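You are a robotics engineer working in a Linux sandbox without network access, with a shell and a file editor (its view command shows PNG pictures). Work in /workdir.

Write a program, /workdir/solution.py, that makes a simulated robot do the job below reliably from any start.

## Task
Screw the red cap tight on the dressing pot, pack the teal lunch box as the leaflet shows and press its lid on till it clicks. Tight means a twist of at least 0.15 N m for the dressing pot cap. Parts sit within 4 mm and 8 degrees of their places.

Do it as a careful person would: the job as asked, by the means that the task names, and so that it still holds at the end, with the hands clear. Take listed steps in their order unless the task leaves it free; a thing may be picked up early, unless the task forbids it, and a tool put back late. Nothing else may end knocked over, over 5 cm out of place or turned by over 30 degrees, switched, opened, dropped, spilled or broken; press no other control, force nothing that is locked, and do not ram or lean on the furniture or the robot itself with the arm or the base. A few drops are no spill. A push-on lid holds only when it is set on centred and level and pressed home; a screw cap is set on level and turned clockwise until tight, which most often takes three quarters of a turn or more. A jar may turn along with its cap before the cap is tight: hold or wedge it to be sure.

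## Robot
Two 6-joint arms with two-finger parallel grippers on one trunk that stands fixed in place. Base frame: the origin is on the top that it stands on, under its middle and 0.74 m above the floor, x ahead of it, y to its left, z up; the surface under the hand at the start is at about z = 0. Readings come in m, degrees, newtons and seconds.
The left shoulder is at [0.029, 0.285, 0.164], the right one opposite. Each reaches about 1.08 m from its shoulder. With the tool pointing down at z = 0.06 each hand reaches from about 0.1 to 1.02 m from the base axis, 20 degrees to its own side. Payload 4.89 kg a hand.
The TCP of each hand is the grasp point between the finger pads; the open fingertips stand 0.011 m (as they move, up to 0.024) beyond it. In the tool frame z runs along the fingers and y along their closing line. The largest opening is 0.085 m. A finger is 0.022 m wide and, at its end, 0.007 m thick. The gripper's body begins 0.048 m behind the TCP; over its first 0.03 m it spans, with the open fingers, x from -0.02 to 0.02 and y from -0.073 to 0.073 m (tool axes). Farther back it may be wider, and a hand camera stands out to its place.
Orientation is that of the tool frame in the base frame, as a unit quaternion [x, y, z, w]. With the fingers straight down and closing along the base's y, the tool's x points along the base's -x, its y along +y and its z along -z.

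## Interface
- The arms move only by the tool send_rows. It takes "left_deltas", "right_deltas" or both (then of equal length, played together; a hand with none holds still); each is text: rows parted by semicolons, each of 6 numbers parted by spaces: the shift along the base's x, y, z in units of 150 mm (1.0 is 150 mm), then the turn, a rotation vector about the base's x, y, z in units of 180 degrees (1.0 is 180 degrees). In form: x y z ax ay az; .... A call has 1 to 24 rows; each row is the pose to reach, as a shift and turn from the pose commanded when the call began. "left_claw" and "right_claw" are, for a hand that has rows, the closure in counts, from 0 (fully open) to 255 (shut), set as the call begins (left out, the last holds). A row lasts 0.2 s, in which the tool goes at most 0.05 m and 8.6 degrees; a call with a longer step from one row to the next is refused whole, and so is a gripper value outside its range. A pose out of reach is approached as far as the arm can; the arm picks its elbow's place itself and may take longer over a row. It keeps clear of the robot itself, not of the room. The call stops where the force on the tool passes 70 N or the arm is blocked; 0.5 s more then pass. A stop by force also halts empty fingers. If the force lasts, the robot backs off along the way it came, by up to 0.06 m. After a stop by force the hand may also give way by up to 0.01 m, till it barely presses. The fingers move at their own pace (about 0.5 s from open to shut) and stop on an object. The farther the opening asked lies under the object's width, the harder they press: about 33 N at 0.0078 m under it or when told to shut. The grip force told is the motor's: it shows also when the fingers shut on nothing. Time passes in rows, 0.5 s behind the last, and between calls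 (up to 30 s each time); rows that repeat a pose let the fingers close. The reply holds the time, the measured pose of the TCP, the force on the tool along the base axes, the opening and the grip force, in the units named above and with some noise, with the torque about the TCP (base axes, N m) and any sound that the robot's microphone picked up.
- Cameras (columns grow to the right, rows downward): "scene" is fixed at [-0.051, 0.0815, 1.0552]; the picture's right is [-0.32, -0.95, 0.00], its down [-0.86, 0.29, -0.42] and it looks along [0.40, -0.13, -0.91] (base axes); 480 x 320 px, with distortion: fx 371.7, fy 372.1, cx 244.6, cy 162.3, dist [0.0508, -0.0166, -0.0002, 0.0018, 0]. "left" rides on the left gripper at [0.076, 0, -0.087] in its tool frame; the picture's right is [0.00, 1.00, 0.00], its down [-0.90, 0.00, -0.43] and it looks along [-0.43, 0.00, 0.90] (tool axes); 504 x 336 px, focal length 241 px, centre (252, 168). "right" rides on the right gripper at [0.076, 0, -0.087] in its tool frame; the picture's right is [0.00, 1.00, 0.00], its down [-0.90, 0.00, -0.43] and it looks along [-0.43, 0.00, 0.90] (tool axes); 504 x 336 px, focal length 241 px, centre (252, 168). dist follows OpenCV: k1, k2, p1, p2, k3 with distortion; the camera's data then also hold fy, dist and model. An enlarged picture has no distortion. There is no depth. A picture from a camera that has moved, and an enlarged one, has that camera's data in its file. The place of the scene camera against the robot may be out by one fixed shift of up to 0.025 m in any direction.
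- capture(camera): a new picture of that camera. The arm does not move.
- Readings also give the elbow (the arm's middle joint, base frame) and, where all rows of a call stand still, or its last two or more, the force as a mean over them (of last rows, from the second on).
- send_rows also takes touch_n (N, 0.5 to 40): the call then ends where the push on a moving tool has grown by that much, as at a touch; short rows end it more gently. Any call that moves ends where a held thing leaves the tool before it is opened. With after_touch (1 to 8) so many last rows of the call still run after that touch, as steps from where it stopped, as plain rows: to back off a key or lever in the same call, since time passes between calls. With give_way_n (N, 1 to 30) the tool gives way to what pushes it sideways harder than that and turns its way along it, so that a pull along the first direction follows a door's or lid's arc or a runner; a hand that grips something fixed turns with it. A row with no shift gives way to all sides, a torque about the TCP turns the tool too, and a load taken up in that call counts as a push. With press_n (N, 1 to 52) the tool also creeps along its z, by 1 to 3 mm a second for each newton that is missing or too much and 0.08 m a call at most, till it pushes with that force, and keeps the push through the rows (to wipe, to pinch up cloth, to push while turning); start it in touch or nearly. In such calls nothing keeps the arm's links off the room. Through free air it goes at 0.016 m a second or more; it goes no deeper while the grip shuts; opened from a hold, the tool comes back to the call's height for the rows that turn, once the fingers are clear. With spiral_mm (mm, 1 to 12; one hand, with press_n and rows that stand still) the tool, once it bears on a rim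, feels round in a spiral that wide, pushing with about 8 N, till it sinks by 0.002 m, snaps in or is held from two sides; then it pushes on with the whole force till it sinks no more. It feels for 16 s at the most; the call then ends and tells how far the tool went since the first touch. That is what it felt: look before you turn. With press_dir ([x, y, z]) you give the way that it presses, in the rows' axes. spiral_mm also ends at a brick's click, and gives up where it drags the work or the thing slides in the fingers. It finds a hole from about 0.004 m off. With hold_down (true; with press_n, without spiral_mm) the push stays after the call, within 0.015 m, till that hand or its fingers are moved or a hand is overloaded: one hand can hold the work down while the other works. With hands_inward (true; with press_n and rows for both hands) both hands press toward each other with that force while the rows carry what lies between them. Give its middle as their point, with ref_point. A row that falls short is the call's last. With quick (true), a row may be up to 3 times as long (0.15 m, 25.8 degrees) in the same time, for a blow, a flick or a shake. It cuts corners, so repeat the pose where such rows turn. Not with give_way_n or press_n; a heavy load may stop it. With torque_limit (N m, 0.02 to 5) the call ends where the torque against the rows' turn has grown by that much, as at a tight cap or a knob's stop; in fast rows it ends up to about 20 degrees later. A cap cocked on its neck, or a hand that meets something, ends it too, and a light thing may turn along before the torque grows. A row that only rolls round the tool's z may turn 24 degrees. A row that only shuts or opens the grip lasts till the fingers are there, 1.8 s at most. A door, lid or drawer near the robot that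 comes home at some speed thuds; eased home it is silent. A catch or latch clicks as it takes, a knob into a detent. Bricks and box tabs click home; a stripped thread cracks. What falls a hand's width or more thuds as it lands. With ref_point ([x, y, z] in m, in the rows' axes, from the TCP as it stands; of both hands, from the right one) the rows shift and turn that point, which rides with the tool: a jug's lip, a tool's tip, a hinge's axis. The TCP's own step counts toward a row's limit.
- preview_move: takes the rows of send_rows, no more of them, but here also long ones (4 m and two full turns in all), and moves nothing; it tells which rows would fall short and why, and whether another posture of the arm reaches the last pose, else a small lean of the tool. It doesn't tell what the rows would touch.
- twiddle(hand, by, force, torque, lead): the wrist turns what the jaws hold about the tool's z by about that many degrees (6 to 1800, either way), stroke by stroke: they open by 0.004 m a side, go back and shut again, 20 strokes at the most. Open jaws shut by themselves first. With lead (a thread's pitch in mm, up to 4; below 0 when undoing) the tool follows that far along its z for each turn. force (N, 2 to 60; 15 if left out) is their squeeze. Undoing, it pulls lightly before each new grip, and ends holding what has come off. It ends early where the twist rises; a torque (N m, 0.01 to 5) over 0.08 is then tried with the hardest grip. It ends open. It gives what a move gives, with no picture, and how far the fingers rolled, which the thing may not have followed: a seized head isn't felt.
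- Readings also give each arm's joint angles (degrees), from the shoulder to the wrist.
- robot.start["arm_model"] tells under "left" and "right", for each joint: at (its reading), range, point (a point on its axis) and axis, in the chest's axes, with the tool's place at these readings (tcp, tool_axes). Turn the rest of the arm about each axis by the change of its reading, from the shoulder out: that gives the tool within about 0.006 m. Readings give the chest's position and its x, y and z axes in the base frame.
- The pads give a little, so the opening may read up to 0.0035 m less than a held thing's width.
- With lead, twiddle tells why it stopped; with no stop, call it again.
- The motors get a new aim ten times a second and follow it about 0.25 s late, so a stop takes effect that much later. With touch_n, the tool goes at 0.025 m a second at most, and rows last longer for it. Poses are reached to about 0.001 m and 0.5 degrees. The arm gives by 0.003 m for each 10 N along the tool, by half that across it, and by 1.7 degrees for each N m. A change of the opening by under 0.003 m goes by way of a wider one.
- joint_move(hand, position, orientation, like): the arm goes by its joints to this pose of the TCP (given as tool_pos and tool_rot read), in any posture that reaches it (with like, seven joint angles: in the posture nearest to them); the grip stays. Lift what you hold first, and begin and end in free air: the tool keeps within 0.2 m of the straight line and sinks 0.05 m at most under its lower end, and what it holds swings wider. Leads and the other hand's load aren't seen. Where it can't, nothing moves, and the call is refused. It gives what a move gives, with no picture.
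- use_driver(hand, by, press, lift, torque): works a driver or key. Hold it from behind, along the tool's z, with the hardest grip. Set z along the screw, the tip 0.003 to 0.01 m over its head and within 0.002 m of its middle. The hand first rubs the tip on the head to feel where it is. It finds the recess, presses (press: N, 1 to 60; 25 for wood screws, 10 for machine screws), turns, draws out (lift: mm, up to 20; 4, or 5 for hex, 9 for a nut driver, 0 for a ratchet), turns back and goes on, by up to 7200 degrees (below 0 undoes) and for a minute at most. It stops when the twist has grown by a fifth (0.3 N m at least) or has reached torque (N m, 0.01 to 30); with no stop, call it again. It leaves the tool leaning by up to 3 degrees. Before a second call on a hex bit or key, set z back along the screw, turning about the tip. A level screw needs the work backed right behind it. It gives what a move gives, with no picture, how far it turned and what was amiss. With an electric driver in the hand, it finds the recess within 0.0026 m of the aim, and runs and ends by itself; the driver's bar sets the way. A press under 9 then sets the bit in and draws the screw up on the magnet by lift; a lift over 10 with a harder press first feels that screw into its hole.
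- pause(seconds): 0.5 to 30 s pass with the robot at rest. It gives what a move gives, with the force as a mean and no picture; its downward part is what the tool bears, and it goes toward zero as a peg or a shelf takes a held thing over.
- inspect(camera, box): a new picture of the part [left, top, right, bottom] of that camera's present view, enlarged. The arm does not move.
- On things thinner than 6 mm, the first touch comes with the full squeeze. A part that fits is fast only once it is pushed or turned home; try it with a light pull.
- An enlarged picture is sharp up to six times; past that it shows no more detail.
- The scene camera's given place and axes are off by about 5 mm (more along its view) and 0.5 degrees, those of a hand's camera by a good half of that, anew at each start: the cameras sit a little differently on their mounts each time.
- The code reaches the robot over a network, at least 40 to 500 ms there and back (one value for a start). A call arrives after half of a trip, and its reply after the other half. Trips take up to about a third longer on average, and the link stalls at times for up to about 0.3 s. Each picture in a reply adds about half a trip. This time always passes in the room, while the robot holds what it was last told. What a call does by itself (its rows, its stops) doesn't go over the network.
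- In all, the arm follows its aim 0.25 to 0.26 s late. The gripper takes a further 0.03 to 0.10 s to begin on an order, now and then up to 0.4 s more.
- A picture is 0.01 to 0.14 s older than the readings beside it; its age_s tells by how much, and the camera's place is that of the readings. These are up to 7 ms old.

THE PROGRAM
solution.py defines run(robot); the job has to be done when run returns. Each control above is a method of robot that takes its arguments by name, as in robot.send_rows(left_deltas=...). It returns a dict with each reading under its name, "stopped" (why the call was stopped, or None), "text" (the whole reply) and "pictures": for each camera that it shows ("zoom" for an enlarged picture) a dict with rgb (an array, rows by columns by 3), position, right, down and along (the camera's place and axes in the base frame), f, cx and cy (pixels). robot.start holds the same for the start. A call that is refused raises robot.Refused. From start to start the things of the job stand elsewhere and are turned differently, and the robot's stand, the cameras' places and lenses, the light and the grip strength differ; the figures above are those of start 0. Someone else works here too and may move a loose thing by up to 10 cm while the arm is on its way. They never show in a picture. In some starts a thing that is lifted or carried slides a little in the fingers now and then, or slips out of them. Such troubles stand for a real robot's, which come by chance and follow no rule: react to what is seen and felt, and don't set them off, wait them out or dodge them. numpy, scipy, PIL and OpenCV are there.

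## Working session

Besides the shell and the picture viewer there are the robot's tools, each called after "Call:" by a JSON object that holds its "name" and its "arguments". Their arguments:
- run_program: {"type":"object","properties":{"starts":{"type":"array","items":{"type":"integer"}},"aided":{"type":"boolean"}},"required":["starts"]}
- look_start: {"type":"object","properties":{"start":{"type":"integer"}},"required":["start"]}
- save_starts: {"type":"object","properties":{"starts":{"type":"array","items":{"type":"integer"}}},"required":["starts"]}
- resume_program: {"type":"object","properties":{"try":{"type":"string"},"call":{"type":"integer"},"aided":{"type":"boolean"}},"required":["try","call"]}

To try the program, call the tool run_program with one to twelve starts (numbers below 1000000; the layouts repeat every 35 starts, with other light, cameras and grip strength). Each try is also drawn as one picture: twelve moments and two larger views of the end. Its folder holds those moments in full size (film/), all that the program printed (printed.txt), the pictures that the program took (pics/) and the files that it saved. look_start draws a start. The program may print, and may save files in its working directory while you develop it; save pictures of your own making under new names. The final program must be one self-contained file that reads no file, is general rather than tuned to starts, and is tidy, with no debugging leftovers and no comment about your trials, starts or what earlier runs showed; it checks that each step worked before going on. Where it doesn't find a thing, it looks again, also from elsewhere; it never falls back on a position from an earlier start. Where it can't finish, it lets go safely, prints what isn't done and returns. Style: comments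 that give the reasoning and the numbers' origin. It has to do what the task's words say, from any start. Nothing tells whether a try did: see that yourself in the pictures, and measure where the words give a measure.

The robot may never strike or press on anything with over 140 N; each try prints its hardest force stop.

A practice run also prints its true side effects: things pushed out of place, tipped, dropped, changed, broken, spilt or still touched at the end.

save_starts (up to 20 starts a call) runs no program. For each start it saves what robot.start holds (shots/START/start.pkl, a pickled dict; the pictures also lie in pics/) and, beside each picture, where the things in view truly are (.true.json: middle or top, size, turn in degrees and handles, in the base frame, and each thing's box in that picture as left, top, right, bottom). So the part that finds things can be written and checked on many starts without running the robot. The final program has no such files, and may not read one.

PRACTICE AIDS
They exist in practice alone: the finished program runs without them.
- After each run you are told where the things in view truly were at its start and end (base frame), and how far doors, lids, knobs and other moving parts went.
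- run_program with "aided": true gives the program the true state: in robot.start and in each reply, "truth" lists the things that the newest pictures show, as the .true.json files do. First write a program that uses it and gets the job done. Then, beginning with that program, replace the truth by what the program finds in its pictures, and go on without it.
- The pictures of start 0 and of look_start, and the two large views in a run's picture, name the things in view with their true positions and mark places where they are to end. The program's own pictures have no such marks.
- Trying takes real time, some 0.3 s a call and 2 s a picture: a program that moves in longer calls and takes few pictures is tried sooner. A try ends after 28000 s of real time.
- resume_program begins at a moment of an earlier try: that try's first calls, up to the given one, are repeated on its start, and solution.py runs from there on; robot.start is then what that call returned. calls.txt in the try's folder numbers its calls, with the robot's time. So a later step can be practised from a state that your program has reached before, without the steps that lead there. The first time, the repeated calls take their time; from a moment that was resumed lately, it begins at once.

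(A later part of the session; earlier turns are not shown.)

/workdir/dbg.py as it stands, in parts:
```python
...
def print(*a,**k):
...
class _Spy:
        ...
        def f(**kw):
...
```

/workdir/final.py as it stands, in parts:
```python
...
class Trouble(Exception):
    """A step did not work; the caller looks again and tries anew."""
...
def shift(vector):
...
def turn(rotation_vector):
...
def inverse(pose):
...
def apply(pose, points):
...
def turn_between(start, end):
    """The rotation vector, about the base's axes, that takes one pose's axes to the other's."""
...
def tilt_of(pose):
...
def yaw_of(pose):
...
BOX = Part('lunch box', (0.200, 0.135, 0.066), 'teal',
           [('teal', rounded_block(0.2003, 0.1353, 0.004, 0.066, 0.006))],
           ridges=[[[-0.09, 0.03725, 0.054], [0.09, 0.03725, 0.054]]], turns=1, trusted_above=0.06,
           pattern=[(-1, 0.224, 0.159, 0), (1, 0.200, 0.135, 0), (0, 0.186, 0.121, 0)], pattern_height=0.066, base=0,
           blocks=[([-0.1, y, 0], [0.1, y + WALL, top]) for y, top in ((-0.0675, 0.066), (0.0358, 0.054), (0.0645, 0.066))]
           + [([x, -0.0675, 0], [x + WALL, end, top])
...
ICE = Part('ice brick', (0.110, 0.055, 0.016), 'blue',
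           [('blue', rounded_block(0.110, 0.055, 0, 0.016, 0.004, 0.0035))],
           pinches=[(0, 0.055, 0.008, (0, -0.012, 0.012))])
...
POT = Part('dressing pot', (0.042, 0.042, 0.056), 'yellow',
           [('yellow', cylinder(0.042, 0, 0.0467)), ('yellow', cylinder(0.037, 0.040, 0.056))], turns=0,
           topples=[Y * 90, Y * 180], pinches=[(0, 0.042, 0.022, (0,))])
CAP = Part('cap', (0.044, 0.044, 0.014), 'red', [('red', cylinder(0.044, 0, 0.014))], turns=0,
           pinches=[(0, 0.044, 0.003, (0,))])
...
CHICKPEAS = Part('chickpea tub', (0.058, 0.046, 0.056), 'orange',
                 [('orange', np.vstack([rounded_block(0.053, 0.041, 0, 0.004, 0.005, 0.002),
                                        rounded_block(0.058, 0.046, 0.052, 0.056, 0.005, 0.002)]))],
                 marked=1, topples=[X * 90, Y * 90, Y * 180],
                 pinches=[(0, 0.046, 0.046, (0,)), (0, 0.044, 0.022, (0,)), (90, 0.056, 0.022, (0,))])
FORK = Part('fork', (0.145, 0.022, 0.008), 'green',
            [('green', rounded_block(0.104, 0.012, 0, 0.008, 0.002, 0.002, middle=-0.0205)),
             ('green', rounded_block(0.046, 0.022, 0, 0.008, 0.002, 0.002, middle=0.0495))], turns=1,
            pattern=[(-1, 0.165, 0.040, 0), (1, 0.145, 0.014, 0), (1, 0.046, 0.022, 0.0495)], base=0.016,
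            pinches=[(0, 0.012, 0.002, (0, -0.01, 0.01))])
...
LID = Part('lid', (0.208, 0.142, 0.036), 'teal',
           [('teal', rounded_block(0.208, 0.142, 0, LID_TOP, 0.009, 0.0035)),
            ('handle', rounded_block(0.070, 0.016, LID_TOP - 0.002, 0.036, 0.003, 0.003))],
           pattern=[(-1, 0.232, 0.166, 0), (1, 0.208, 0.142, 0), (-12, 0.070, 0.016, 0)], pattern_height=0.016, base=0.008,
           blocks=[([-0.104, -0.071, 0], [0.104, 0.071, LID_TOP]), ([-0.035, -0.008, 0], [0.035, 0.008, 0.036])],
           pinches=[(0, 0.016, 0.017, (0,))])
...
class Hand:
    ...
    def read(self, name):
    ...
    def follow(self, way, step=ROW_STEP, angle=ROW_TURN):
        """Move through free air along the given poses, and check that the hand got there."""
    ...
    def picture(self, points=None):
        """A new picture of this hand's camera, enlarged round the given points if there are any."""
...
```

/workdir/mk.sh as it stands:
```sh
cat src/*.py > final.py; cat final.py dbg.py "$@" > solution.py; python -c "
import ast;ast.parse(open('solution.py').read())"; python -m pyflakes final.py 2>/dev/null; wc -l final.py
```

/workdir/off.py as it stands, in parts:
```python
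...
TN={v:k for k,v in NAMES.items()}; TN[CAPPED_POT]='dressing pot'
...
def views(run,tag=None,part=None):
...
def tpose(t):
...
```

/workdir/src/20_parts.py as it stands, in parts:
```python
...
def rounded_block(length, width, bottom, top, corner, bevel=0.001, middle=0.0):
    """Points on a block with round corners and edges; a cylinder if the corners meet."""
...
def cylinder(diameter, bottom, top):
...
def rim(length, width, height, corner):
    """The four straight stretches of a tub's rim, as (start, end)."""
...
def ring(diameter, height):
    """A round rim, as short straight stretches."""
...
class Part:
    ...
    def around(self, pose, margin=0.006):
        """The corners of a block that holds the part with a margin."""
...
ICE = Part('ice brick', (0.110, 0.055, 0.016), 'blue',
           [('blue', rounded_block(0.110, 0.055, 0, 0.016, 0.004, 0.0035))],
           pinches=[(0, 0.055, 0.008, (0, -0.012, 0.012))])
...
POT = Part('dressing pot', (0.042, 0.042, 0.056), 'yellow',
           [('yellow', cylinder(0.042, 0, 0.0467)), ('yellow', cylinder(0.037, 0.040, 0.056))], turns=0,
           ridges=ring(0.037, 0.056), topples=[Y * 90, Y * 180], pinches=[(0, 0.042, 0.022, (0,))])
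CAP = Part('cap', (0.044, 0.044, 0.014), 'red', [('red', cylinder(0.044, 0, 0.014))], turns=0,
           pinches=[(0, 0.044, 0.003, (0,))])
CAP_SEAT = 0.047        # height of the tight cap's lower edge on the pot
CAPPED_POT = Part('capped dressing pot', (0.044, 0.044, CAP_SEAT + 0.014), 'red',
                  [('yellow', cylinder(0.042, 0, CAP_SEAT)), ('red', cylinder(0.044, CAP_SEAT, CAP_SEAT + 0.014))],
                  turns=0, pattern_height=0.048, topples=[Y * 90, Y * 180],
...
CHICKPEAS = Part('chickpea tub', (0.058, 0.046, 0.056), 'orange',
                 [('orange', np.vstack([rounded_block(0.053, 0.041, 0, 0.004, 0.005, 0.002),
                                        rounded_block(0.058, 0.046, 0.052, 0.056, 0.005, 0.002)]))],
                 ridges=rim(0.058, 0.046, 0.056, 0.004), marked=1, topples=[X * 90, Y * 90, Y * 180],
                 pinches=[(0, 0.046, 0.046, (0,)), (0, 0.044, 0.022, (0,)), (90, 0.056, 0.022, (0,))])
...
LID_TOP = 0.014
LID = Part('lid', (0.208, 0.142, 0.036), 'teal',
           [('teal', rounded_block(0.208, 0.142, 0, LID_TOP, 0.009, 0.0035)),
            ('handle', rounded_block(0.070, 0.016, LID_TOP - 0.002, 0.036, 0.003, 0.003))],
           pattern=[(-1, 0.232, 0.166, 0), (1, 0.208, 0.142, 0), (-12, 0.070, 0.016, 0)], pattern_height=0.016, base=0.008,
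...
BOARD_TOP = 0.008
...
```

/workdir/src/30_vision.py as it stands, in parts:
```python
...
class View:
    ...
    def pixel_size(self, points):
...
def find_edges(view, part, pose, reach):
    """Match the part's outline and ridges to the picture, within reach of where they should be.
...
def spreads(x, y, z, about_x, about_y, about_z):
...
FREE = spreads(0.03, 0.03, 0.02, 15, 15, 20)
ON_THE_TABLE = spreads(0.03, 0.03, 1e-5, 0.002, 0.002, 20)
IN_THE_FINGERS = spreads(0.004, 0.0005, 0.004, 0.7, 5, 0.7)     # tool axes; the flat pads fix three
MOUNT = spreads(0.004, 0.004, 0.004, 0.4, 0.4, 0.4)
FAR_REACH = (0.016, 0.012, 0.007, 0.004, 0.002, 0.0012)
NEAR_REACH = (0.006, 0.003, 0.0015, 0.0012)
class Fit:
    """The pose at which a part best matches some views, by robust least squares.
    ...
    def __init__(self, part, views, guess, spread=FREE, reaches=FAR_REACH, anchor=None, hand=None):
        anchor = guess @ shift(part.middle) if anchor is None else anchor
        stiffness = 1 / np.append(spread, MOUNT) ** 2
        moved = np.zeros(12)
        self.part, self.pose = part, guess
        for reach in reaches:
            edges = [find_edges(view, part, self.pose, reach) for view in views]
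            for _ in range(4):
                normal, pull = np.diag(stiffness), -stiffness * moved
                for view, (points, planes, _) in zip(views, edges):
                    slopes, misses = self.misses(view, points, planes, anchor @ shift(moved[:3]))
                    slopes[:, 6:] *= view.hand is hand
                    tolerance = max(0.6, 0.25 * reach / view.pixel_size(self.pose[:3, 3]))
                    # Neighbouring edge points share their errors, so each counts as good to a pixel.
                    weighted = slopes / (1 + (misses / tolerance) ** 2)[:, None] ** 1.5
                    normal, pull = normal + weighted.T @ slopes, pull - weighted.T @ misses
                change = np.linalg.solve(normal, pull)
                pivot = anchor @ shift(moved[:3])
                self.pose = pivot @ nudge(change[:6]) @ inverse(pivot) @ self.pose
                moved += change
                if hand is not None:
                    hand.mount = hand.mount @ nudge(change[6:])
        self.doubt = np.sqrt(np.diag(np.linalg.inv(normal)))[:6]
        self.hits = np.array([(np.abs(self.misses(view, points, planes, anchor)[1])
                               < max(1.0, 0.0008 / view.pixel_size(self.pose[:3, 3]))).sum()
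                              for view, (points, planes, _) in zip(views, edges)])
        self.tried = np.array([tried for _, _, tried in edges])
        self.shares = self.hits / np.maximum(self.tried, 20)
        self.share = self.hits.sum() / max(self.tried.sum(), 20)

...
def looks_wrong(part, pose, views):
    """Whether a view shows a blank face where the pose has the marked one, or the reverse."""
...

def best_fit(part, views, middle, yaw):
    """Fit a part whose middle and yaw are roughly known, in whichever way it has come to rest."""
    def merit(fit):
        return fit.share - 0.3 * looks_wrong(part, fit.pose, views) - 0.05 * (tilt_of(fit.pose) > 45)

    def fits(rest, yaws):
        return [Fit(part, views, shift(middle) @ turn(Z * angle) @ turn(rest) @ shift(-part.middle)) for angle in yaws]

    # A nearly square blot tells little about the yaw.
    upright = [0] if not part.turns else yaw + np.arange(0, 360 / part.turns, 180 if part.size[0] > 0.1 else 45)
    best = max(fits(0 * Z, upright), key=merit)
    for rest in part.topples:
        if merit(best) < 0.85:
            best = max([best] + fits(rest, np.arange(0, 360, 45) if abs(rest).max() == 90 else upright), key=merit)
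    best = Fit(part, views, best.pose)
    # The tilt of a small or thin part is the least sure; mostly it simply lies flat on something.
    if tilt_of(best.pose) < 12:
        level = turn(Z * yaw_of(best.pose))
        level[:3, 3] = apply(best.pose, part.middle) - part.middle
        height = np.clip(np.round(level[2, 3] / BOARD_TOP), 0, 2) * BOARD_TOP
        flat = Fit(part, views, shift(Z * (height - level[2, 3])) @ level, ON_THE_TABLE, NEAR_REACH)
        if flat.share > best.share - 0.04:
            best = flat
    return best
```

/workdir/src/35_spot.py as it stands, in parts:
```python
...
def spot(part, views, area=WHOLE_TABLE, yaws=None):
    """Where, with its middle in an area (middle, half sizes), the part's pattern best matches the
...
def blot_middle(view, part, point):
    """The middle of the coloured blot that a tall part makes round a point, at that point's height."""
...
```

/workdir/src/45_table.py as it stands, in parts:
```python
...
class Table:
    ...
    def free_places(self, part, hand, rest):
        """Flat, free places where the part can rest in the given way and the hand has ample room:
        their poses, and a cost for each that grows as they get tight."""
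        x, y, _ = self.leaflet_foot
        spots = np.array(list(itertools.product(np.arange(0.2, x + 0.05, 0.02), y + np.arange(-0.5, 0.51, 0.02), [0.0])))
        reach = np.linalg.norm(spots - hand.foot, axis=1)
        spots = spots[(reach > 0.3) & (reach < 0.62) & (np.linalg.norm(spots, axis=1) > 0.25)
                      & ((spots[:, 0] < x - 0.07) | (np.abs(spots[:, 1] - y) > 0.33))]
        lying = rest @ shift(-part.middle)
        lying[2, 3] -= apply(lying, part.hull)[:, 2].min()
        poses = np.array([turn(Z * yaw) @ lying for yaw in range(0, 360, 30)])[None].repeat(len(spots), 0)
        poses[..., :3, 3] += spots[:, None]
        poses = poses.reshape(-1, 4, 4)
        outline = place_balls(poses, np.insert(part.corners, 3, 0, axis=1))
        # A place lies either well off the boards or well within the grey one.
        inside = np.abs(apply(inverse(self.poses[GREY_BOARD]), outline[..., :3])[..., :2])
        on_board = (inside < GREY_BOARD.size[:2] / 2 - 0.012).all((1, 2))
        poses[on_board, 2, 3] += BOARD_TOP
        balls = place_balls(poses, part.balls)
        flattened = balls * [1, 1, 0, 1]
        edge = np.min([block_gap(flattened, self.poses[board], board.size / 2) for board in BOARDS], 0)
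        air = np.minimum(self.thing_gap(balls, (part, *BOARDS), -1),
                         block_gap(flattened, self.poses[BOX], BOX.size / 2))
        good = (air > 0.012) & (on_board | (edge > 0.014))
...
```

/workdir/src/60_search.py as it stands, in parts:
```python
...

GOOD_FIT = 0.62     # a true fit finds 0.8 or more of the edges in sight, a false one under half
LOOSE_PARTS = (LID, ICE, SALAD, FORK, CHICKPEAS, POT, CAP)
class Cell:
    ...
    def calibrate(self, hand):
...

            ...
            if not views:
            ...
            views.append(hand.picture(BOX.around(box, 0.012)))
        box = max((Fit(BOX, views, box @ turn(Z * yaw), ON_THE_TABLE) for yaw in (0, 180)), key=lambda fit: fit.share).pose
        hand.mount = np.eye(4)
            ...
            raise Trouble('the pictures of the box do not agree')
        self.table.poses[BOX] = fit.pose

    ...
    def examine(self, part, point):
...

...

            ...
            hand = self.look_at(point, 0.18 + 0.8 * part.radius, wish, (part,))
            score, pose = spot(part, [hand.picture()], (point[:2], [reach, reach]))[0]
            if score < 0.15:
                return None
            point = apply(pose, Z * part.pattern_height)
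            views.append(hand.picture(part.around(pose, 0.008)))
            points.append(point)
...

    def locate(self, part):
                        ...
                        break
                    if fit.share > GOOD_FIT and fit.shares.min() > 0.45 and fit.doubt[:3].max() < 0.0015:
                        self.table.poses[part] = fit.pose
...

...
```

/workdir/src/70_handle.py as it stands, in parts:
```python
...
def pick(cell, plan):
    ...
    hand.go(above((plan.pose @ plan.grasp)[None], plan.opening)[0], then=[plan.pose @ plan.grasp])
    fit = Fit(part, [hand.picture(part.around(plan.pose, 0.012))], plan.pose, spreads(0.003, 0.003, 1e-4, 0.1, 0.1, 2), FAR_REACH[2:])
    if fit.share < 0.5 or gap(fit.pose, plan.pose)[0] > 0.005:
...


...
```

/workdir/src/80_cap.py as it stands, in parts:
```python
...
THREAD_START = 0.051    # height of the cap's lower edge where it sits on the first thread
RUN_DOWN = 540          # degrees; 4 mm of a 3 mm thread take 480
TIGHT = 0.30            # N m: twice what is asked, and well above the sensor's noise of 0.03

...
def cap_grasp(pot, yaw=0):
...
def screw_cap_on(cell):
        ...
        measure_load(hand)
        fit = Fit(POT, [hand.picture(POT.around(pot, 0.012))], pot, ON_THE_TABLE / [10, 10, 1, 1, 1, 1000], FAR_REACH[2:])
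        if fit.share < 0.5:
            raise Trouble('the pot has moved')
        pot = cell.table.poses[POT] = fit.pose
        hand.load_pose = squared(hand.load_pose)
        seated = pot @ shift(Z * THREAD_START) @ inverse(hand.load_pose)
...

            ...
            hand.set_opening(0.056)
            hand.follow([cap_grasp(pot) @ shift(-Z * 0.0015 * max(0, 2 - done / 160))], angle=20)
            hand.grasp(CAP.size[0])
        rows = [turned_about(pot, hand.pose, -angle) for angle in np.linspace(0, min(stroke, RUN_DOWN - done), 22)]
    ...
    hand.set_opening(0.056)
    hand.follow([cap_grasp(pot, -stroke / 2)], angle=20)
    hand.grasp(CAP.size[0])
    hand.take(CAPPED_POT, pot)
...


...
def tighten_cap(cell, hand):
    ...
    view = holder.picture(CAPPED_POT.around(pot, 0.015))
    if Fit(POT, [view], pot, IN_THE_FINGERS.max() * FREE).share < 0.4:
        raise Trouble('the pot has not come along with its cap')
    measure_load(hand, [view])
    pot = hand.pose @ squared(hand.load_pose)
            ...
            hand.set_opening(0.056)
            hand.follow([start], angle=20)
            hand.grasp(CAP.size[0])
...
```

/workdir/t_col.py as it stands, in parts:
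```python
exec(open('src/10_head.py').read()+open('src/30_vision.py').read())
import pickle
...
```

View /workdir/v/m.png

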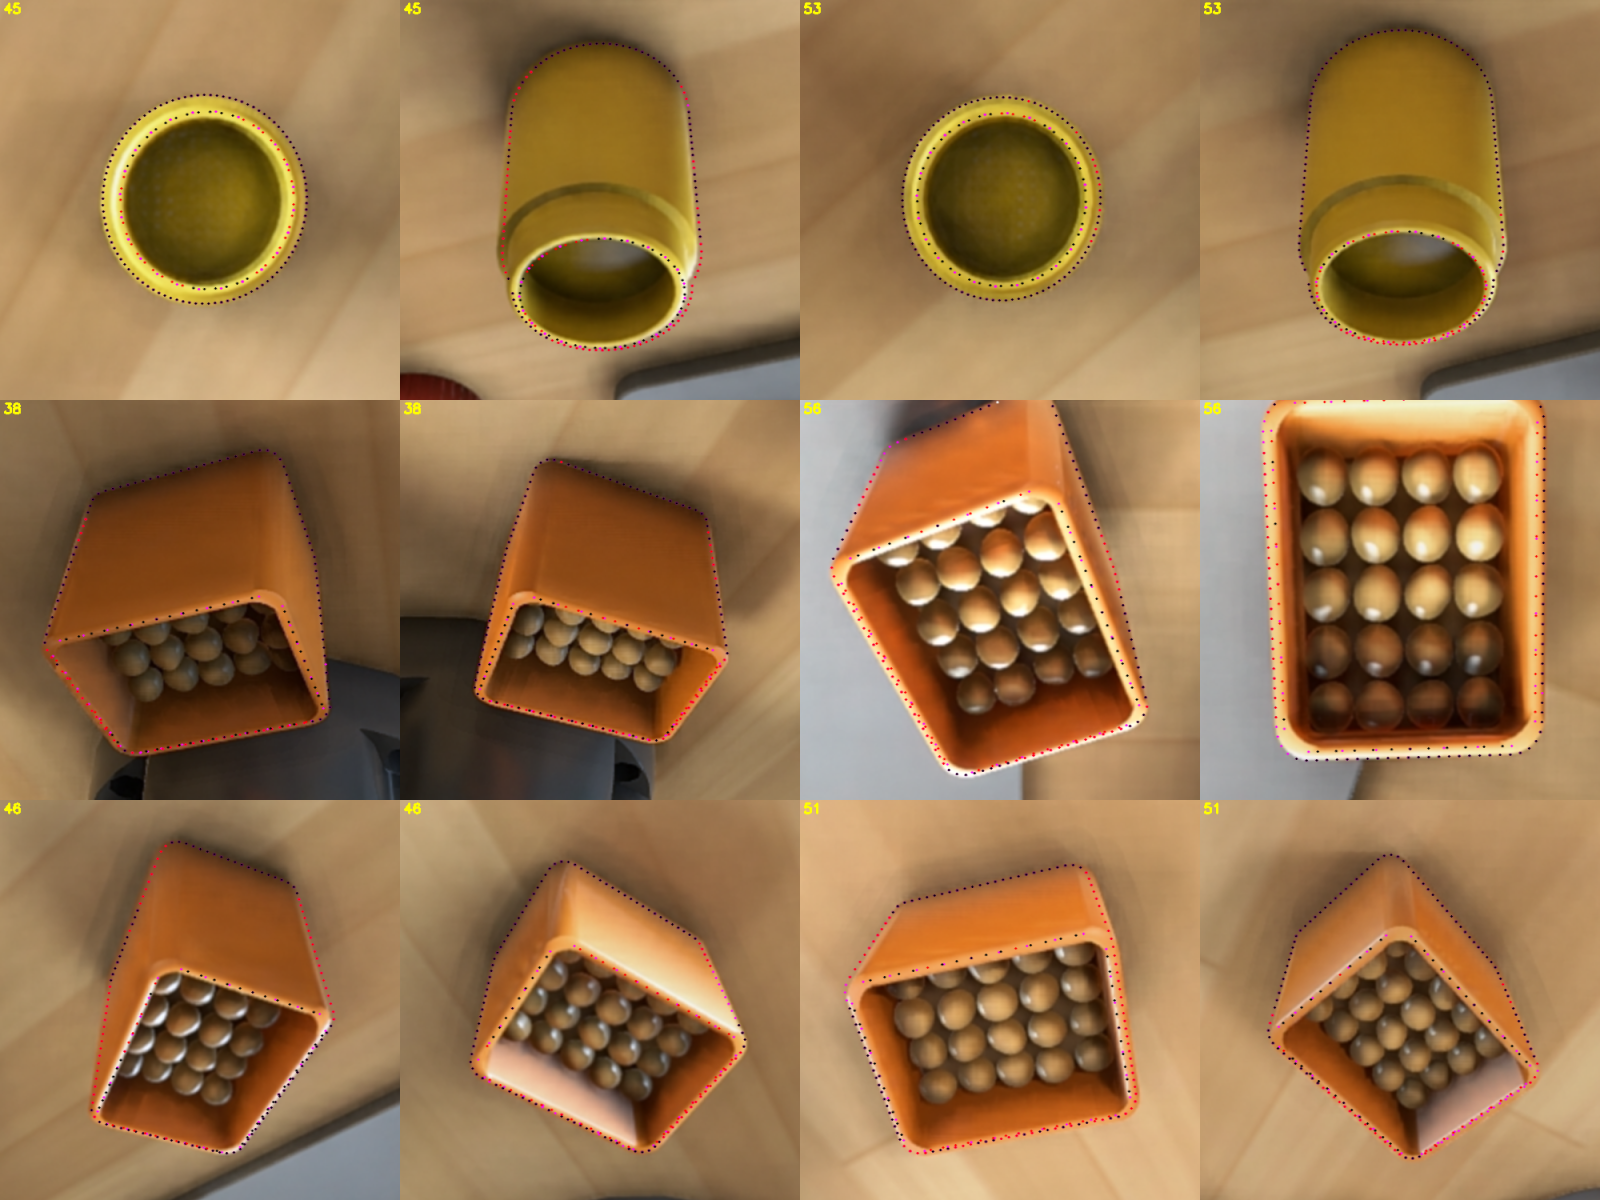

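```bash
cd /workdir && cat > t_shape2.py <<'E'
exec(open('off.py').read())
def data(p):
    D=[]
    for r in sorted(glob.glob('runs/018*')):
        V=[v for v in views(r,'examine',p) if v.focal>245 or p.size[0]>0.12]
        if p.size[0]>0.12: V=V[1::2]
        if not V: continue
        t=V[-1].truth.get(TN[p])
        if not t or t['tilt']>0.5: continue
        D.append((V,Fit(p,V,tpose(t),ON_THE_TABLE,NEAR_REACH).pose))
    return D
def score(p,D):
    s=0;n=0
    for V,pose in D:
        for v in V:
            pts,pl,tr=find_edges(v,p,pose,0.002); m=(pl*apply(inverse(v.camera),apply(pose,pts))).sum(1)*v.pixel_size(pose[:3,3])
            s+=np.exp(-0.5*(m/0.0005)**2).sum(); n+=tr
    return s/n
def search(p,make,x,steps=(0.8,0.4,0.2)):
    D=data(p); x=dict(x)
    def ev(x): make(p,**{k:v/1000 for k,v in x.items()}); return score(p,D)
    best=ev(x); print(p.name,round(best,3))
    for st in steps:
        for k in x:
            for d in(st,-st):
                while True:
                    y=dict(x); y[k]=round(y[k]+d,2); s=ev(y) if y[k]>0.1 else 0
                    if s>best+0.001: best,x=s,y
                    else: break
        ev(x); D=[(V,Fit(p,V,pose,ON_THE_TABLE,NEAR_REACH).pose) for V,pose in D]; best=ev(x)
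        print(round(best,3),x,flush=True)
def chick(p,l,w,h,b,c,l0,w0,b0,rl,rw):
    p.pieces=[('orange',np.vstack([rounded_block(l0,w0,0,2*b0,max(c,b0),b0),rounded_block(l,w,h-2*b,h,max(c,b),b)]))]; p.ridges=np.array(rim(rl,rw,h,0.004))
def pot(p,d,s,n,h,b,r,d0,b0):
    p.pieces=[('yellow',np.vstack([rounded_block(d0,d0,0,2*b0,d0/2,b0),rounded_block(d,d,s-2*b,s,d/2,b)])),('yellow',rounded_block(n,n,0.04,h,n/2,b))]; p.ridges=np.array(ring(r,h))
def blk(p,l,w,h,c,b,z=0):
    p.pieces[0]=(p.colour,rounded_block(l,w,0,h,max(c,b),b))
def cap(p,d,h,b): p.pieces=[('red',rounded_block(d,d,0,h,d/2,b))]
def lid(p,l,w,h,c,b,hl,hw,hh,hb,hc): p.pieces=[('teal',rounded_block(l,w,0,h,c,b)),('handle',rounded_block(hl,hw,h-0.002,hh,max(hb,hc),hb))]
def fork(p,w,b,hw,hl,l): p.pieces=[('green',rounded_block(0.104,w,0,0.008,max(b,0.002),b,middle=-l/2+0.052)),('green',rounded_block(hl,hw,0,0.008,max(b,0.002),b,middle=l/2-hl/2))]
if sys.argv[1]=='a':
    search(CHICKPEAS,chick,dict(l=58,w=46,h=56,b=2,c=5,l0=53,w0=41,b0=2,rl=58,rw=46))
    search(CAP,cap,dict(d=44,h=14,b=1.2))
    search(ICE,blk,dict(l=110,w=55,h=16,c=4,b=3.5))
else:
    search(POT,pot,dict(d=42,s=46.7,n=37,h=56,b=1.2,r=37,d0=42,b0=1.2))
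    search(LID,lid,dict(l=208,w=142,h=14,c=9,b=3.5,hl=70,hw=16,hh=36,hb=3,hc=3))
    search(FORK,fork,dict(w=12,b=2,hw=22,hl=46,l=145))
E
export OMP_NUM_THREADS=1 OPENBLAS_NUM_THREADS=1; python t_shape2.py a > v/a.txt & python t_shape2.py b > v/b.txt; wait; cat v/a.txt v/b.txt
```

```text
chickpea tub 0.494
0.538 {'l': 58, 'w': 46, 'h': 56.8, 'b': 2, 'c': 5, 'l0': 53.8, 'w0': 41, 'b0': 2, 'rl': 58, 'rw': 46}
0.578 {'l': 58.4, 'w': 46, 'h': 56.8, 'b': 2, 'c': 5, 'l0': 53.8, 'w0': 41.4, 'b0': 2, 'rl': 58.4, 'rw': 46.4}
0.587 {'l': 58.4, 'w': 46, 'h': 57.0, 'b': 2, 'c': 5, 'l0': 53.8, 'w0': 41.4, 'b0': 2, 'rl': 58.6, 'rw': 46.4}
cap 0.711
0.712 {'d': 44, 'h': 14, 'b': 1.2}
0.729 {'d': 44.4, 'h': 14, 'b': 1.2}
0.735 {'d': 44.4, 'h': 13.8, 'b': 1.0}
ice brick 0.625
0.683 {'l': 110.8, 'w': 55, 'h': 16, 'c': 3.2, 'b': 3.5}
0.72 {'l': 111.2, 'w': 55.4, 'h': 16, 'c': 3.6, 'b': 3.5}
0.721 {'l': 111.2, 'w': 55.4, 'h': 16, 'c': 3.8, 'b': 3.5}
dressing pot 0.596
0.645 {'d': 42, 's': 47.5, 'n': 37, 'h': 56, 'b': 1.2, 'r': 37.8, 'd0': 42, 'b0': 2.0}
0.648 {'d': 42, 's': 47.5, 'n': 37, 'h': 56, 'b': 1.2, 'r': 38.2, 'd0': 42, 'b0': 2.0}
0.654 {'d': 42.2, 's': 47.5, 'n': 37, 'h': 56, 'b': 1.2, 'r': 38.2, 'd0': 42.2, 'b0': 2.0}
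lid 0.579
0.614 {'l': 208, 'w': 142.8, 'h': 14, 'c': 9, 'b': 3.5, 'hl': 70, 'hw': 15.2, 'hh': 36.8, 'hb': 3.8, 'hc': 3}
0.624 {'l': 208, 'w': 142.8, 'h': 13.6, 'c': 9, 'b': 3.5, 'hl': 70, 'hw': 15.6, 'hh': 36.8, 'hb': 3.8, 'hc': 3}
0.627 {'l': 208, 'w': 143.0, 'h': 13.6, 'c': 9, 'b': 3.5, 'hl': 70, 'hw': 15.6, 'hh': 36.8, 'hb': 3.8, 'hc': 3}
fork 0.683
0.684 {'w': 12, 'b': 2, 'hw': 22, 'hl': 46, 'l': 145}
0.695 {'w': 11.6, 'b': 2, 'hw': 22, 'hl': 46.4, 'l': 145.4}
0.694 {'w': 11.6, 'b': 2, 'hw': 22, 'hl': 46.4, 'l': 145.4}
```

```bash
cd /workdir && python - <<'E'
s=open('src/20_parts.py').read()
def rep(a,b):
    global s
    assert s.count(a)==1,(a,s.count(a)); s=s.replace(a,b)
rep("rounded_block(0.110, 0.055, 0, 0.016, 0.004, 0.0035)","rounded_block(0.111, 0.0554, 0, 0.016, 0.004, 0.0035)")
rep("cylinder(0.042, 0, 0.0467)","cylinder(0.042, 0, 0.0475)")
rep("ring(0.037, 0.056)","ring(0.038, 0.056)")
rep("[('red', cylinder(0.044, 0, 0.014))]","[('red', cylinder(0.0444, 0, 0.014))]")
rep("cylinder(0.044, CAP_SEAT, CAP_SEAT + 0.014)","cylinder(0.0444, CAP_SEAT, CAP_SEAT + 0.014)")
rep("rounded_block(0.053, 0.041, 0, 0.004, 0.005, 0.002)","rounded_block(0.0538, 0.0414, 0, 0.004, 0.005, 0.002)")
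rep("rounded_block(0.058, 0.046, 0.052, 0.056, 0.005, 0.002)","rounded_block(0.0584, 0.0462, 0.052, 0.057, 0.005, 0.002)")
rep("rim(0.058, 0.046, 0.056, 0.004)","rim(0.0586, 0.0464, 0.057, 0.004)")
rep("rounded_block(0.208, 0.142, 0, LID_TOP, 0.009, 0.0035)","rounded_block(0.208, 0.1428, 0, LID_TOP, 0.009, 0.0035)")
rep("rounded_block(0.070, 0.016, LID_TOP - 0.002, 0.036, 0.003, 0.003)","rounded_block(0.070, 0.0156, LID_TOP - 0.002, 0.0368, 0.0038, 0.0038)")
open('src/20_parts.py','w').write(s)
s=open('src/30_vision.py').read()
rep("""                    # Neighbouring edge points share their errors, so each counts as good to a pixel.
                    weighted = slopes / (1 + (misses / tolerance) ** 2)[:, None] ** 1.5""","""                    # Neighbouring edge points share their errors, so each counts as good to 3 pixels.
                    weighted = slopes / (1 + (misses / tolerance) ** 2)[:, None] ** 1.5 / 3 ** 2""")
a=s.index("def best_fit(")
s=s[:a]+'''def lowest(part, pose):
    return apply(pose, part.hull)[:, 2].min()


def best_fit(part, views, middle, yaw):
    """Fit a part whose middle and yaw are roughly known, in whichever way it has come to rest."""
    def merit(fit):     # nothing sinks into the table, and things mostly stand upright
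        return (fit.share - 0.3 * looks_wrong(part, fit.pose, views) - 0.1 * round(tilt_of(fit.pose) / 90)
                - 40 * max(0, -0.001 - lowest(part, fit.pose)))

    def fits(rest, yaws):
        return [Fit(part, views, shift(middle) @ turn(Z * angle) @ turn(rest) @ shift(-part.middle), spread)
                for angle in yaws]

    # The slim fork shows little of a roll about its length, and cannot rest so.
    spread = FREE / [1, 1, 1, 30 if part is FORK else 1, 1, 1]
    # A nearly square blot tells little about the yaw.
    upright = [0] if not part.turns else yaw + np.arange(0, 360 / part.turns, 180 if part.size[0] > 0.1 else 45)
    best = max(fits(0 * Z, upright), key=merit)
    for rest in part.topples:
        if merit(best) < 0.75:
            best = max([best] + fits(rest, np.arange(0, 360, 45) if abs(rest).max() == 90 else upright), key=merit)
    best = Fit(part, views, best.pose, spread)
    # Tilt and height are the least sure.  Across a board's edge a small part leans by 10 degrees
    # or more, and the lid by 3; if it leans less, it simply lies flat on something.
    if tilt_of(best.pose) < np.degrees(0.7 * BOARD_TOP / part.size[0]):
        level = turn(Z * yaw_of(best.pose))
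        level[:3, 3] = apply(best.pose, part.middle) - part.middle
        height = np.round(level[2, 3] / BOARD_TOP) * BOARD_TOP
        if abs(height - level[2, 3]) < 0.003 and 0 <= height <= 2 * BOARD_TOP:
            flat = Fit(part, views, shift(Z * (height - level[2, 3])) @ level, ON_THE_TABLE, NEAR_REACH)
            flat.shares, flat.share, flat.doubt = best.shares, best.share, best.doubt
            return flat
    return best
'''
open('src/30_vision.py','w').write(s)
E
export OMP_NUM_THREADS=1 OPENBLAS_NUM_THREADS=1; python t_ex.py "lid,ice brick,cap,dressing pot,fork,salad tub" > v/a.txt & python t_ex.py "chickpea tub" > v/b.txt; wait; cat v/a.txt v/b.txt
```

```text
lid 10 med [-0.07  0.01 -0.    0.    0.28 -0.21  0.5   0.8   0.67  0.81  2.45] mad [0.3  0.34 0.   0.   0.12 0.3  0.17 0.03 0.13 0.03 1.55] min [0.71 0.46 0.65] 1.6s
   start56 18 0 [-0.54 -0.07  0.41  3.4  -0.31  0.51  3.23  0.75  0.73  0.82  1.66]
ice brick 9 med [-0.49  0.26 -0.    0.    0.05 -0.55  0.82  0.9   0.82  0.8   4.  ] mad [0.07 0.33 0.   0.   0.21 0.93 0.23 0.07 0.08 0.02 1.31] min [0.75 0.68 0.73] 0.9s
cap 10 med [-0.25 -0.02 -0.    0.   -0.   -0.65  2.11  0.98  0.96  0.86  3.13] mad [0.3  0.33 0.   0.   0.   0.43 0.75 0.02 0.03 0.01 1.1 ] min [0.78 0.57 0.85] 0.6s
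   start45 38 0 [ 0.41 -0.42  0.    0.    0.    0.12  1.92  0.68  0.52  0.66  1.76]
   start54 38 0 [ 0.38  0.38 -0.    0.    0.   -0.47  1.36  0.65  0.57  0.75  2.33]
dressing pot 20 med [ 0.12  0.19  0.    0.   -0.    0.31  0.62  0.87  0.83  0.67  2.18] mad [0.27 0.29 0.   0.   0.   0.32 0.2  0.06 0.07 0.05 0.72] min [0.65 0.52 0.52] 1.8s
   start56 26 0 [ 0.01 -1.54  0.    0.   -0.36  1.4  14.23  0.68  0.63  0.75  0.  ]
fork 10 med [-0.12 -0.3   0.    0.    0.03  0.52  3.38  0.82  0.69  0.84  1.64] mad [0.21 0.54 0.   0.   0.2  0.49 1.73 0.06 0.13 0.04 1.48] min [0.68 0.48 0.75] 1.7s
salad tub 9 med [ 0.34 -0.11  0.    0.   -0.07  0.52  0.67  0.86  0.75  0.41  4.2 ] mad [0.19 0.37 0.   0.   0.15 0.33 0.43 0.07 0.14 0.04 1.51] min [0.76 0.57 0.35] 0.7s
   start53 34 0 [ 0.45  0.4  -0.    0.    0.12 -0.78  3.32  0.63  0.54  0.43  7.97]
   start54 30 12 [ 0.2  -0.28  0.33  0.49  0.27  0.36  0.57  0.67  0.58  0.44  8.07]
   start56 30 0 [-0.13 -0.22 -0.    0.    0.07 -0.12  0.65  0.6   0.55  0.52 15.17]
   start56 34 0 [-0.01 -0.35  0.    0.    0.06  0.07  0.71  0.64  0.62  0.52 14.14]
chickpea tub 20 med [ 0.   -0.13  0.    0.    0.18  0.1   0.75  0.77  0.71  0.44  8.02] mad [0.24 0.25 0.   0.   0.2  0.4  0.6  0.05 0.08 0.03 2.19] min [0.6  0.54 0.34] 3.3s
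```

```bash
cd /workdir && python - <<'E'
s=open('src/60_search.py').read()
def rep(a,b):
    global s
    assert s.count(a)==1,(a,s.count(a)); s=s.replace(a,b)
a=s.index("        box = max((Fit(BOX, views, box @ turn(Z * yaw), ON_THE_TABLE)"); b=s.index("        self.table.poses[BOX] = fit.pose")
s=s[:a]+'''        fits = []
        for yaw in (0, 180):        # only the long divider tells the box's two ends apart
            hand.mount = np.eye(4)
            fits.append((Fit(BOX, views, box @ turn(Z * yaw), ON_THE_TABLE, hand=hand), hand.mount))
        fit, hand.mount = max(fits, key=lambda pair: pair[0].share)
        if fit.share < 0.65 or fit.shares.min() < 0.45:
            hand.mount = np.eye(4)
            raise Trouble('the pictures of the box do not agree')
'''+s[b:]
rep("GOOD_FIT = 0.62     # a true fit finds 0.8 or more of the edges in sight, a false one under half","GOOD_FIT = 0.55     # a true fit finds 0.6 to 1 of the edges in sight, a false one under half")
rep("""            score, pose = spot(part, [hand.picture()], (point[:2], [reach, reach]))[0]
            if score < 0.15:
                return None
            point = apply(pose, Z * part.pattern_height)
""","""            wide = hand.picture()
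            score, pose = spot(part, [wide], (point[:2], [reach, reach]))[0]
            if score < 0.15:
                return None
            point = apply(pose, Z * part.pattern_height)
            if part.topples:
                point = blot_middle(wide, part, point)
                pose[:2, 3] = point[:2]
""")
rep("fit.shares.min() > 0.45 and fit.doubt[:3].max() < 0.0015","fit.shares.min() > 0.4 and fit.doubt[:3].max() < 0.003")
open('src/60_search.py','w').write(s)
E
cat > t_cal.py <<'E'
exec(open('off.py').read())
for r in sorted(glob.glob('runs/018*')):
  for side in('left','right'):
    V=[v for v in views(r,'calibrate') if v.side==side][1:5]
    if len(V)<4: continue
    t=V[-1].truth['teal lunch box']; h=V[0].hand; box=spot(BOX,V[:1],(t['centre'][:2],[.1,.1]))[0][1]; out=[]
    for yaw in(0,180):
        h.mount=np.eye(4); out.append((Fit(BOX,V,box@turn(Z*yaw),ON_THE_TABLE,hand=h),h.mount))
    out.sort(key=lambda p:-p[0].share); f,m=out[0]
    print(r[-2:],side[0],f.shares.round(2),round(f.share,2),round(out[1][0].share,2),((apply(f.pose,BOX.middle)-t['centre'])*1000).round(1)[:2],round((yaw_of(f.pose)-t['yaw']+180)%360-180,1),(m[:3,3]*1000).round(1),turn_between(np.eye(4),m).round(2))
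E
python t_cal.py
```

```text
35 l [0.94 0.86 0.68 0.9 ] 0.85 0.66 [-0.2  0.4] -0.0 [1.9 2.5 1.7] [-0.17  0.04  0.03]
35 r [0.93 0.9  0.79 0.95] 0.9 0.64 [-0.1  0.3] -0.0 [1.  0.  4.8] [ 0.01  0.09 -0.  ]
38 l [0.96 0.99 0.98 0.88] 0.95 0.64 [0.2 0.3] -0.2 [ 0.  -0.7 -3.7] [-0.04  0.14  0.03]
38 r [0.95 0.9  0.95 0.97] 0.94 0.65 [0.2 0.4] -0.2 [ 3.8  1.1 -0.5] [-0.15  0.29  0.02]
40 l [1.   0.99 0.63 0.86] 0.9 0.63 [ 0.4 -0.2] 0.2 [ 2.1 -1.  -8.5] [0.02 0.12 0.01]
40 r [0.99 0.99 0.85 0.99] 0.96 0.68 [0.  0.1] 0.2 [-0.8 -2.7 -4.2] [0.1  0.19 0.03]
44 r [0.99 0.96 0.47 1.  ] 0.9 0.59 [0.1 0.4] -0.1 [ 1.9  0.1 -3.6] [0.   0.25 0.03]
45 l [0.98 0.98 0.9  0.99] 0.97 0.71 [0.5 0. ] 0.6 [ 0.1  2.9 -3.4] [ 0.07 -0.17 -0.04]
45 r [0.97 0.97 0.72 0.99] 0.93 0.62 [0.3 0.2] 0.4 [-2.6  0.4 -6.6] [ 0.1   0.04 -0.  ]
46 l [0.96 0.95 0.86 0.9 ] 0.92 0.66 [ 0.5 -0.3] -0.9 [-1.1  1.1  4.7] [-0.15 -0.21 -0.12]
46 r [0.98 0.91 0.96 0.97] 0.95 0.72 [ 0.2 -0.3] -0.4 [-0.8  1.9 -1.7] [-0.16  0.1   0.04]
47 l [0.99 0.99 0.91 0.92] 0.96 0.7 [ 0.1 -0.2] 0.6 [-0.5 -2.2 -2.4] [ 0.17 -0.11  0.01]
47 r [0.95 0.78 0.93 0.83] 0.87 0.56 [ 0.2 -0.1] 0.6 [ 0.9 -0.2  2.4] [ 0.03 -0.03  0.  ]
49 r [0.98 1.   0.93 0.58] 0.87 0.62 [-0.  -0.5] -0.5 [-0.4  1.3 -4.1] [ 0.1  -0.08 -0.08]
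51 l [0.98 0.98 0.88 0.94] 0.95 0.7 [ 0.5 -0.3] 0.4 [ 2.3  2.2 -4.6] [-0.04  0.1   0.01]
51 r [1.   0.96 0.92 0.98] 0.97 0.71 [0.7 0. ] 0.5 [-0.2  1.  -2.2] [0.   0.07 0.05]
53 l [0.99 1.   0.97 0.98] 0.99 0.7 [ 0.5 -0.2] -0.4 [-1.1  2.1  0.6] [-0.16  0.   -0.01]
53 r [0.99 0.98 0.99 1.  ] 0.99 0.69 [ 0.6 -0.4] -0.2 [-1.1 -1.3  1.6] [-0.11 -0.03  0.05]
54 l [0.95 0.93 1.   0.98] 0.96 0.67 [0.3 0.1] 0.1 [-0.3 -1.1 -0.4] [ 0.04 -0.16 -0.07]
54 r [0.99 0.99 0.97 0.98] 0.99 0.67 [0.3 0.3] 0.5 [-0.6 -3.3  1.8] [ 0.09  0.05 -0.02]
56 l [0.99 0.97 0.8  0.98] 0.94 0.68 [0.9 0.3] 0.6 [ 4.1 -3.1 -2.2] [0.17 0.16 0.03]
56 r [0.94 1.   0.92 0.99] 0.97 0.69 [1.  0.7] 0.7 [-1.3 -0.5 -1.2] [-0.06 -0.14 -0.06]
```

```bash
cd /workdir && python - <<'E'
s=open('src/80_cap.py').read()
def rep(a,b):
    global s
    assert s.count(a)==1,(a,s.count(a)); s=s.replace(a,b)
rep("""RUN_DOWN = 540          # degrees; 4 mm of a 3 mm thread take 480
""","""PITCH = 0.003
RUN_DOWN = 540          # degrees; the 4 mm down to the seat take 480
""")
rep("""        fit = Fit(POT, [hand.picture(POT.around(pot, 0.012))], pot, ON_THE_TABLE / [10, 10, 1, 1, 1, 1000], FAR_REACH[2:])
""","""        fit = Fit(POT, [hand.picture(POT.around(pot, 0.012))], pot, LAST_LOOK, FAR_REACH[2:])
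""")
rep("""        pot = cell.table.poses[POT] = fit.pose
""","""        pot = cell.table.poses[POT] = shift(fit.pose[:3, 3]) @ turn(Z * yaw)
""")
rep("""            hand.follow([cap_grasp(pot) @ shift(-Z * 0.0015 * max(0, 2 - done / 160))], angle=20)
""","""            hand.follow([shift(Z * max(0, THREAD_START - CAP_SEAT - PITCH * done / 360)) @ cap_grasp(pot)])
""")
rep("""    hand.follow([cap_grasp(pot, -stroke / 2)], angle=20)
""","""    hand.follow([cap_grasp(pot, -stroke / 2)])
""")
rep("""    if Fit(POT, [view], pot, IN_THE_FINGERS.max() * FREE).share < 0.4:
        raise Trouble('the pot has not come along with its cap')
""","""    if Fit(POT, [view], pot).share < 0.35:
        hand.load, hand.load_pose = CAP, hand.load_pose @ shift(Z * CAP_SEAT)
        raise Trouble('the pot has not come along with its cap')
""")
rep("hand.follow([start], angle=20)","hand.follow([start])")
open('src/80_cap.py','w').write(s)
s=open('src/30_vision.py').read()
rep("IN_THE_FINGERS = ","LAST_LOOK = spreads(0.003, 0.003, 1e-4, 0.1, 0.1, 2)\nIN_THE_FINGERS = ")
open('src/30_vision.py','w').write(s)
s=open('src/70_handle.py').read()
rep("spreads(0.003, 0.003, 1e-4, 0.1, 0.1, 2)","LAST_LOOK")
open('src/70_handle.py','w').write(s)
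s=open('src/45_table.py').read()
rep("np.arange(0.2, x + 0.05, 0.02), y + np.arange(-0.5, 0.51, 0.02)","np.arange(0.1, x - 0.07, 0.02), y + np.arange(-0.5, 0.51, 0.02)")
rep("""(np.linalg.norm(spots, axis=1) > 0.25)
                      & ((spots[:, 0] < x - 0.07) | (np.abs(spots[:, 1] - y) > 0.33))]""","(np.linalg.norm(spots, axis=1) > 0.22)]")
open('src/45_table.py','w').write(s)
E
sh mk.sh
```

```text
1723 final.py
```

Call:
{"name": "run_program", "arguments": {"starts": [3,4,5,10], "aided": true}}

```text
start 3: the program ran to its end; ended at 320 s after 187 calls; force stops 0; side effects: none; picture: runs/019_start3/film.png
truly, at the start (base frame, m): teal lunch box middle [0.189, 0.054, 0.033], turned 175.0 degrees; ice brick middle [0.053, 0.219, 0.008], turned -104.0 degrees; salad tub middle [0.401, 0.348, 0.028], turned -9.0 degrees; chickpea tub middle [0.059, -0.295, 0.028], turned 7.0 degrees; dressing pot middle [0.134, -0.156, 0.028], turned -34.0 degrees; lunch fork middle [0.286, 0.316, 0.02], turned -90.0 degrees; dressing pot cap middle [0.1, -0.072, 0.007], turned -86.0 degrees; lunch box lid middle [0.35, -0.228, 0.026], turned -92.0 degrees; white lunch box board middle [0.31, 0.316, 0.008], turned -90.0 degrees; lunch box leaflet middle [0.567, 0.029, 0.133], turned -90.0 degrees; grey lunch box board middle [0.31, -0.227, 0.004], turned -92.0 degrees
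truly, at the end (base frame, m): teal lunch box middle [0.189, 0.054, 0.033], turned 175.0 degrees; ice brick middle [0.053, 0.219, 0.008], turned -104.0 degrees; salad tub middle [0.401, 0.348, 0.028], turned -9.0 degrees; chickpea tub middle [0.059, -0.295, 0.028], turned 7.0 degrees; dressing pot middle [0.38, 0.069, 0.028], turned -116.0 degrees; lunch fork middle [0.286, 0.316, 0.02], turned -90.0 degrees; dressing pot cap middle [0.38, 0.069, 0.054], turned -59.0 degrees; lunch box lid middle [0.35, -0.228, 0.026], turned -92.0 degrees; lunch box leaflet middle [0.567, 0.029, 0.133], turned -90.0 degrees; grey lunch box board middle [0.31, -0.227, 0.004], turned -92.0 degrees; white lunch box board middle [0.31, 0.316, 0.008], turned -90.0 degrees
Setback: the pot has not come along with its cap.
Setback: no hand can take the dressing pot where it lies.
Setback: no hand can take the dressing pot where it lies.
Setback: no hand can take the cap where it lies.
Setback: no hand can take the dressing pot where it lies.
Setback: no hand can take the dressing pot where it lies.
Not done: screw the cap tight, pack the ice brick, pack the salad tub, pack the capped dressing pot, pack the chickpea tub, pack the fork, press the lid on.
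real 596 cpu 66 calls 187 pics 84

start 4: the program ran to its end; ended at 481 s after 285 calls; force stops 0; side effects: none; picture: runs/019_start4/film.png
truly, at the start (base frame, m): teal lunch box middle [0.183, -0.012, 0.033], turned -9.0 degrees; ice brick middle [0.096, 0.162, 0.008], turned 12.0 degrees; salad tub middle [0.381, 0.145, 0.028], turned 96.0 degrees; chickpea tub middle [0.408, -0.044, 0.028], turned -118.0 degrees; dressing pot middle [0.006, -0.256, 0.028], turned 148.0 degrees; lunch fork middle [0.282, 0.2, 0.02], turned -90.0 degrees; dressing pot cap middle [0.228, -0.338, 0.015], turned 63.0 degrees; lunch box lid middle [0.344, -0.337, 0.026], turned -91.0 degrees; lunch box leaflet middle [0.573, -0.072, 0.133], turned -90.0 degrees; grey lunch box board middle [0.304, -0.336, 0.004], turned -91.0 degrees; white lunch box board middle [0.306, 0.2, 0.008], turned -90.0 degrees
truly, at the end (base frame, m): teal lunch box middle [0.183, -0.012, 0.033], turned -9.0 degrees; ice brick middle [0.096, 0.162, 0.008], turned 12.0 degrees; salad tub middle [0.381, 0.145, 0.028], turned 96.0 degrees; chickpea tub middle [0.408, -0.044, 0.028], turned -118.0 degrees; dressing pot middle [0.34, -0.133, 0.028], turned -175.0 degrees; lunch fork middle [0.282, 0.2, 0.02], turned -90.0 degrees; dressing pot cap middle [0.34, -0.133, 0.054], turned 60.0 degrees; lunch box lid middle [0.344, -0.337, 0.026], turned -91.0 degrees; lunch box leaflet middle [0.573, -0.072, 0.133], turned -90.0 degrees; grey lunch box board middle [0.304, -0.336, 0.004], turned -91.0 degrees; white lunch box board middle [0.306, 0.2, 0.008], turned -90.0 degrees
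Setback: there is no clear way for the right hand.
Setback: there is no clear way for the left hand.
Setback: there is no clear way for the left hand.
Setback: there is no clear way for the left hand.
Setback: there is no clear way for the left hand.
Setback: the pot has not come along with its cap.
Not done: screw the cap tight, pack the ice brick, pack the salad tub, pack the capped dressing pot, pack the chickpea tub, pack the fork, press the lid on.
real 876 cpu 65 calls 285 pics 91

start 5: the program ran to its end; ended at 545 s after 307 calls; force stops 0; side effects: none; picture: runs/019_start5/film.png
truly, at the start (base frame, m): teal lunch box middle [0.352, 0.004, 0.033], turned 16.0 degrees; ice brick middle [0.231, 0.183, 0.016], turned -70.0 degrees; salad tub middle [0.417, 0.349, 0.028], turned 158.0 degrees; chickpea tub middle [0.109, 0.02, 0.028], turned 20.0 degrees; dressing pot middle [0.164, -0.157, 0.028], turned -27.0 degrees; lunch fork middle [0.306, 0.251, 0.02], turned -89.0 degrees; dressing pot cap middle [0.104, -0.289, 0.007], turned -158.0 degrees; lunch box lid middle [0.367, -0.249, 0.026], turned -108.0 degrees; lunch box leaflet middle [0.607, 0.012, 0.133], turned -88.0 degrees; grey lunch box board middle [0.356, -0.269, 0.004], turned -89.0 degrees; white lunch box board middle [0.33, 0.251, 0.008], turned -89.0 degrees
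truly, at the end (base frame, m): teal lunch box middle [0.352, 0.004, 0.033], turned 16.0 degrees; ice brick middle [0.231, 0.183, 0.016], turned -70.0 degrees; salad tub middle [0.417, 0.349, 0.028], turned 158.0 degrees; chickpea tub middle [0.109, 0.02, 0.028], turned 20.0 degrees; dressing pot middle [0.18, -0.17, 0.028], turned 153.0 degrees; lunch fork middle [0.306, 0.251, 0.02], turned -89.0 degrees; dressing pot cap middle [0.18, -0.17, 0.054], turned -46.0 degrees; lunch box lid middle [0.367, -0.249, 0.026], turned -108.0 degrees; grey lunch box board middle [0.356, -0.269, 0.004], turned -89.0 degrees
Setback: there is no clear way for the left hand.
Setback: there is no clear way for the left hand.
Setback: there is no clear way for the left hand.
Setback: there is no clear way for the left hand.
Setback: there is no clear way for the left hand.
Setback: the pot has not come along with its cap.
Not done: screw the cap tight, pack the ice brick, pack the salad tub, pack the capped dressing pot, pack the chickpea tub, pack the fork, press the lid on.
real 992 cpu 74 calls 307 pics 91

start 10: the program ran to its end; ended at 499 s after 301 calls; force stops 0; side effects: none; picture: runs/019_start10/film.png
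truly, at the start (base frame, m): teal lunch box middle [0.37, 0.07, 0.033], turned -13.0 degrees; ice brick middle [0.161, 0.244, 0.013], turned 41.0 degrees; salad tub middle [0.42, 0.365, 0.028], turned 94.0 degrees; chickpea tub middle [0.138, 0.095, 0.028], turned 124.0 degrees; lunch fork middle [0.306, 0.299, 0.02], turned -100.0 degrees; dressing pot cap middle [0.225, -0.35, 0.007], turned 61.0 degrees; lunch box lid middle [0.371, -0.206, 0.026], turned 176.0 degrees; lunch box leaflet middle [0.609, 0.046, 0.133], turned -89.0 degrees; white lunch box board middle [0.329, 0.295, 0.008], turned -100.0 degrees; grey lunch box board middle [0.356, -0.165, 0.004], turned -90.0 degrees
truly, at the end (base frame, m): teal lunch box middle [0.37, 0.07, 0.033], turned -13.0 degrees; ice brick middle [0.161, 0.244, 0.013], turned 41.0 degrees; salad tub middle [0.42, 0.365, 0.028], turned 94.0 degrees; chickpea tub middle [0.138, 0.095, 0.028], turned 124.0 degrees; dressing pot middle [0.178, -0.139, 0.028], turned -67.0 degrees; lunch fork middle [0.306, 0.299, 0.02], turned -100.0 degrees; dressing pot cap middle [0.178, -0.139, 0.054], turned -46.0 degrees; lunch box lid middle [0.371, -0.206, 0.026], turned 176.0 degrees; white lunch box board middle [0.329, 0.295, 0.008], turned -100.0 degrees; grey lunch box board middle [0.356, -0.165, 0.004], turned -90.0 degrees
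Setback: there is no clear way for the right hand.
Setback: there is no clear way for the left hand.
Setback: there is no clear way for the left hand.
Setback: the pot has not come along with its cap.
Setback: the dressing pot is nowhere to be seen.
Setback: the dressing pot is nowhere to be seen.
Not done: screw the cap tight, pack the ice brick, pack the salad tub, pack the capped dressing pot, pack the chickpea tub, pack the fork, press the lid on.
real 880 cpu 71 calls 301 pics 114
```

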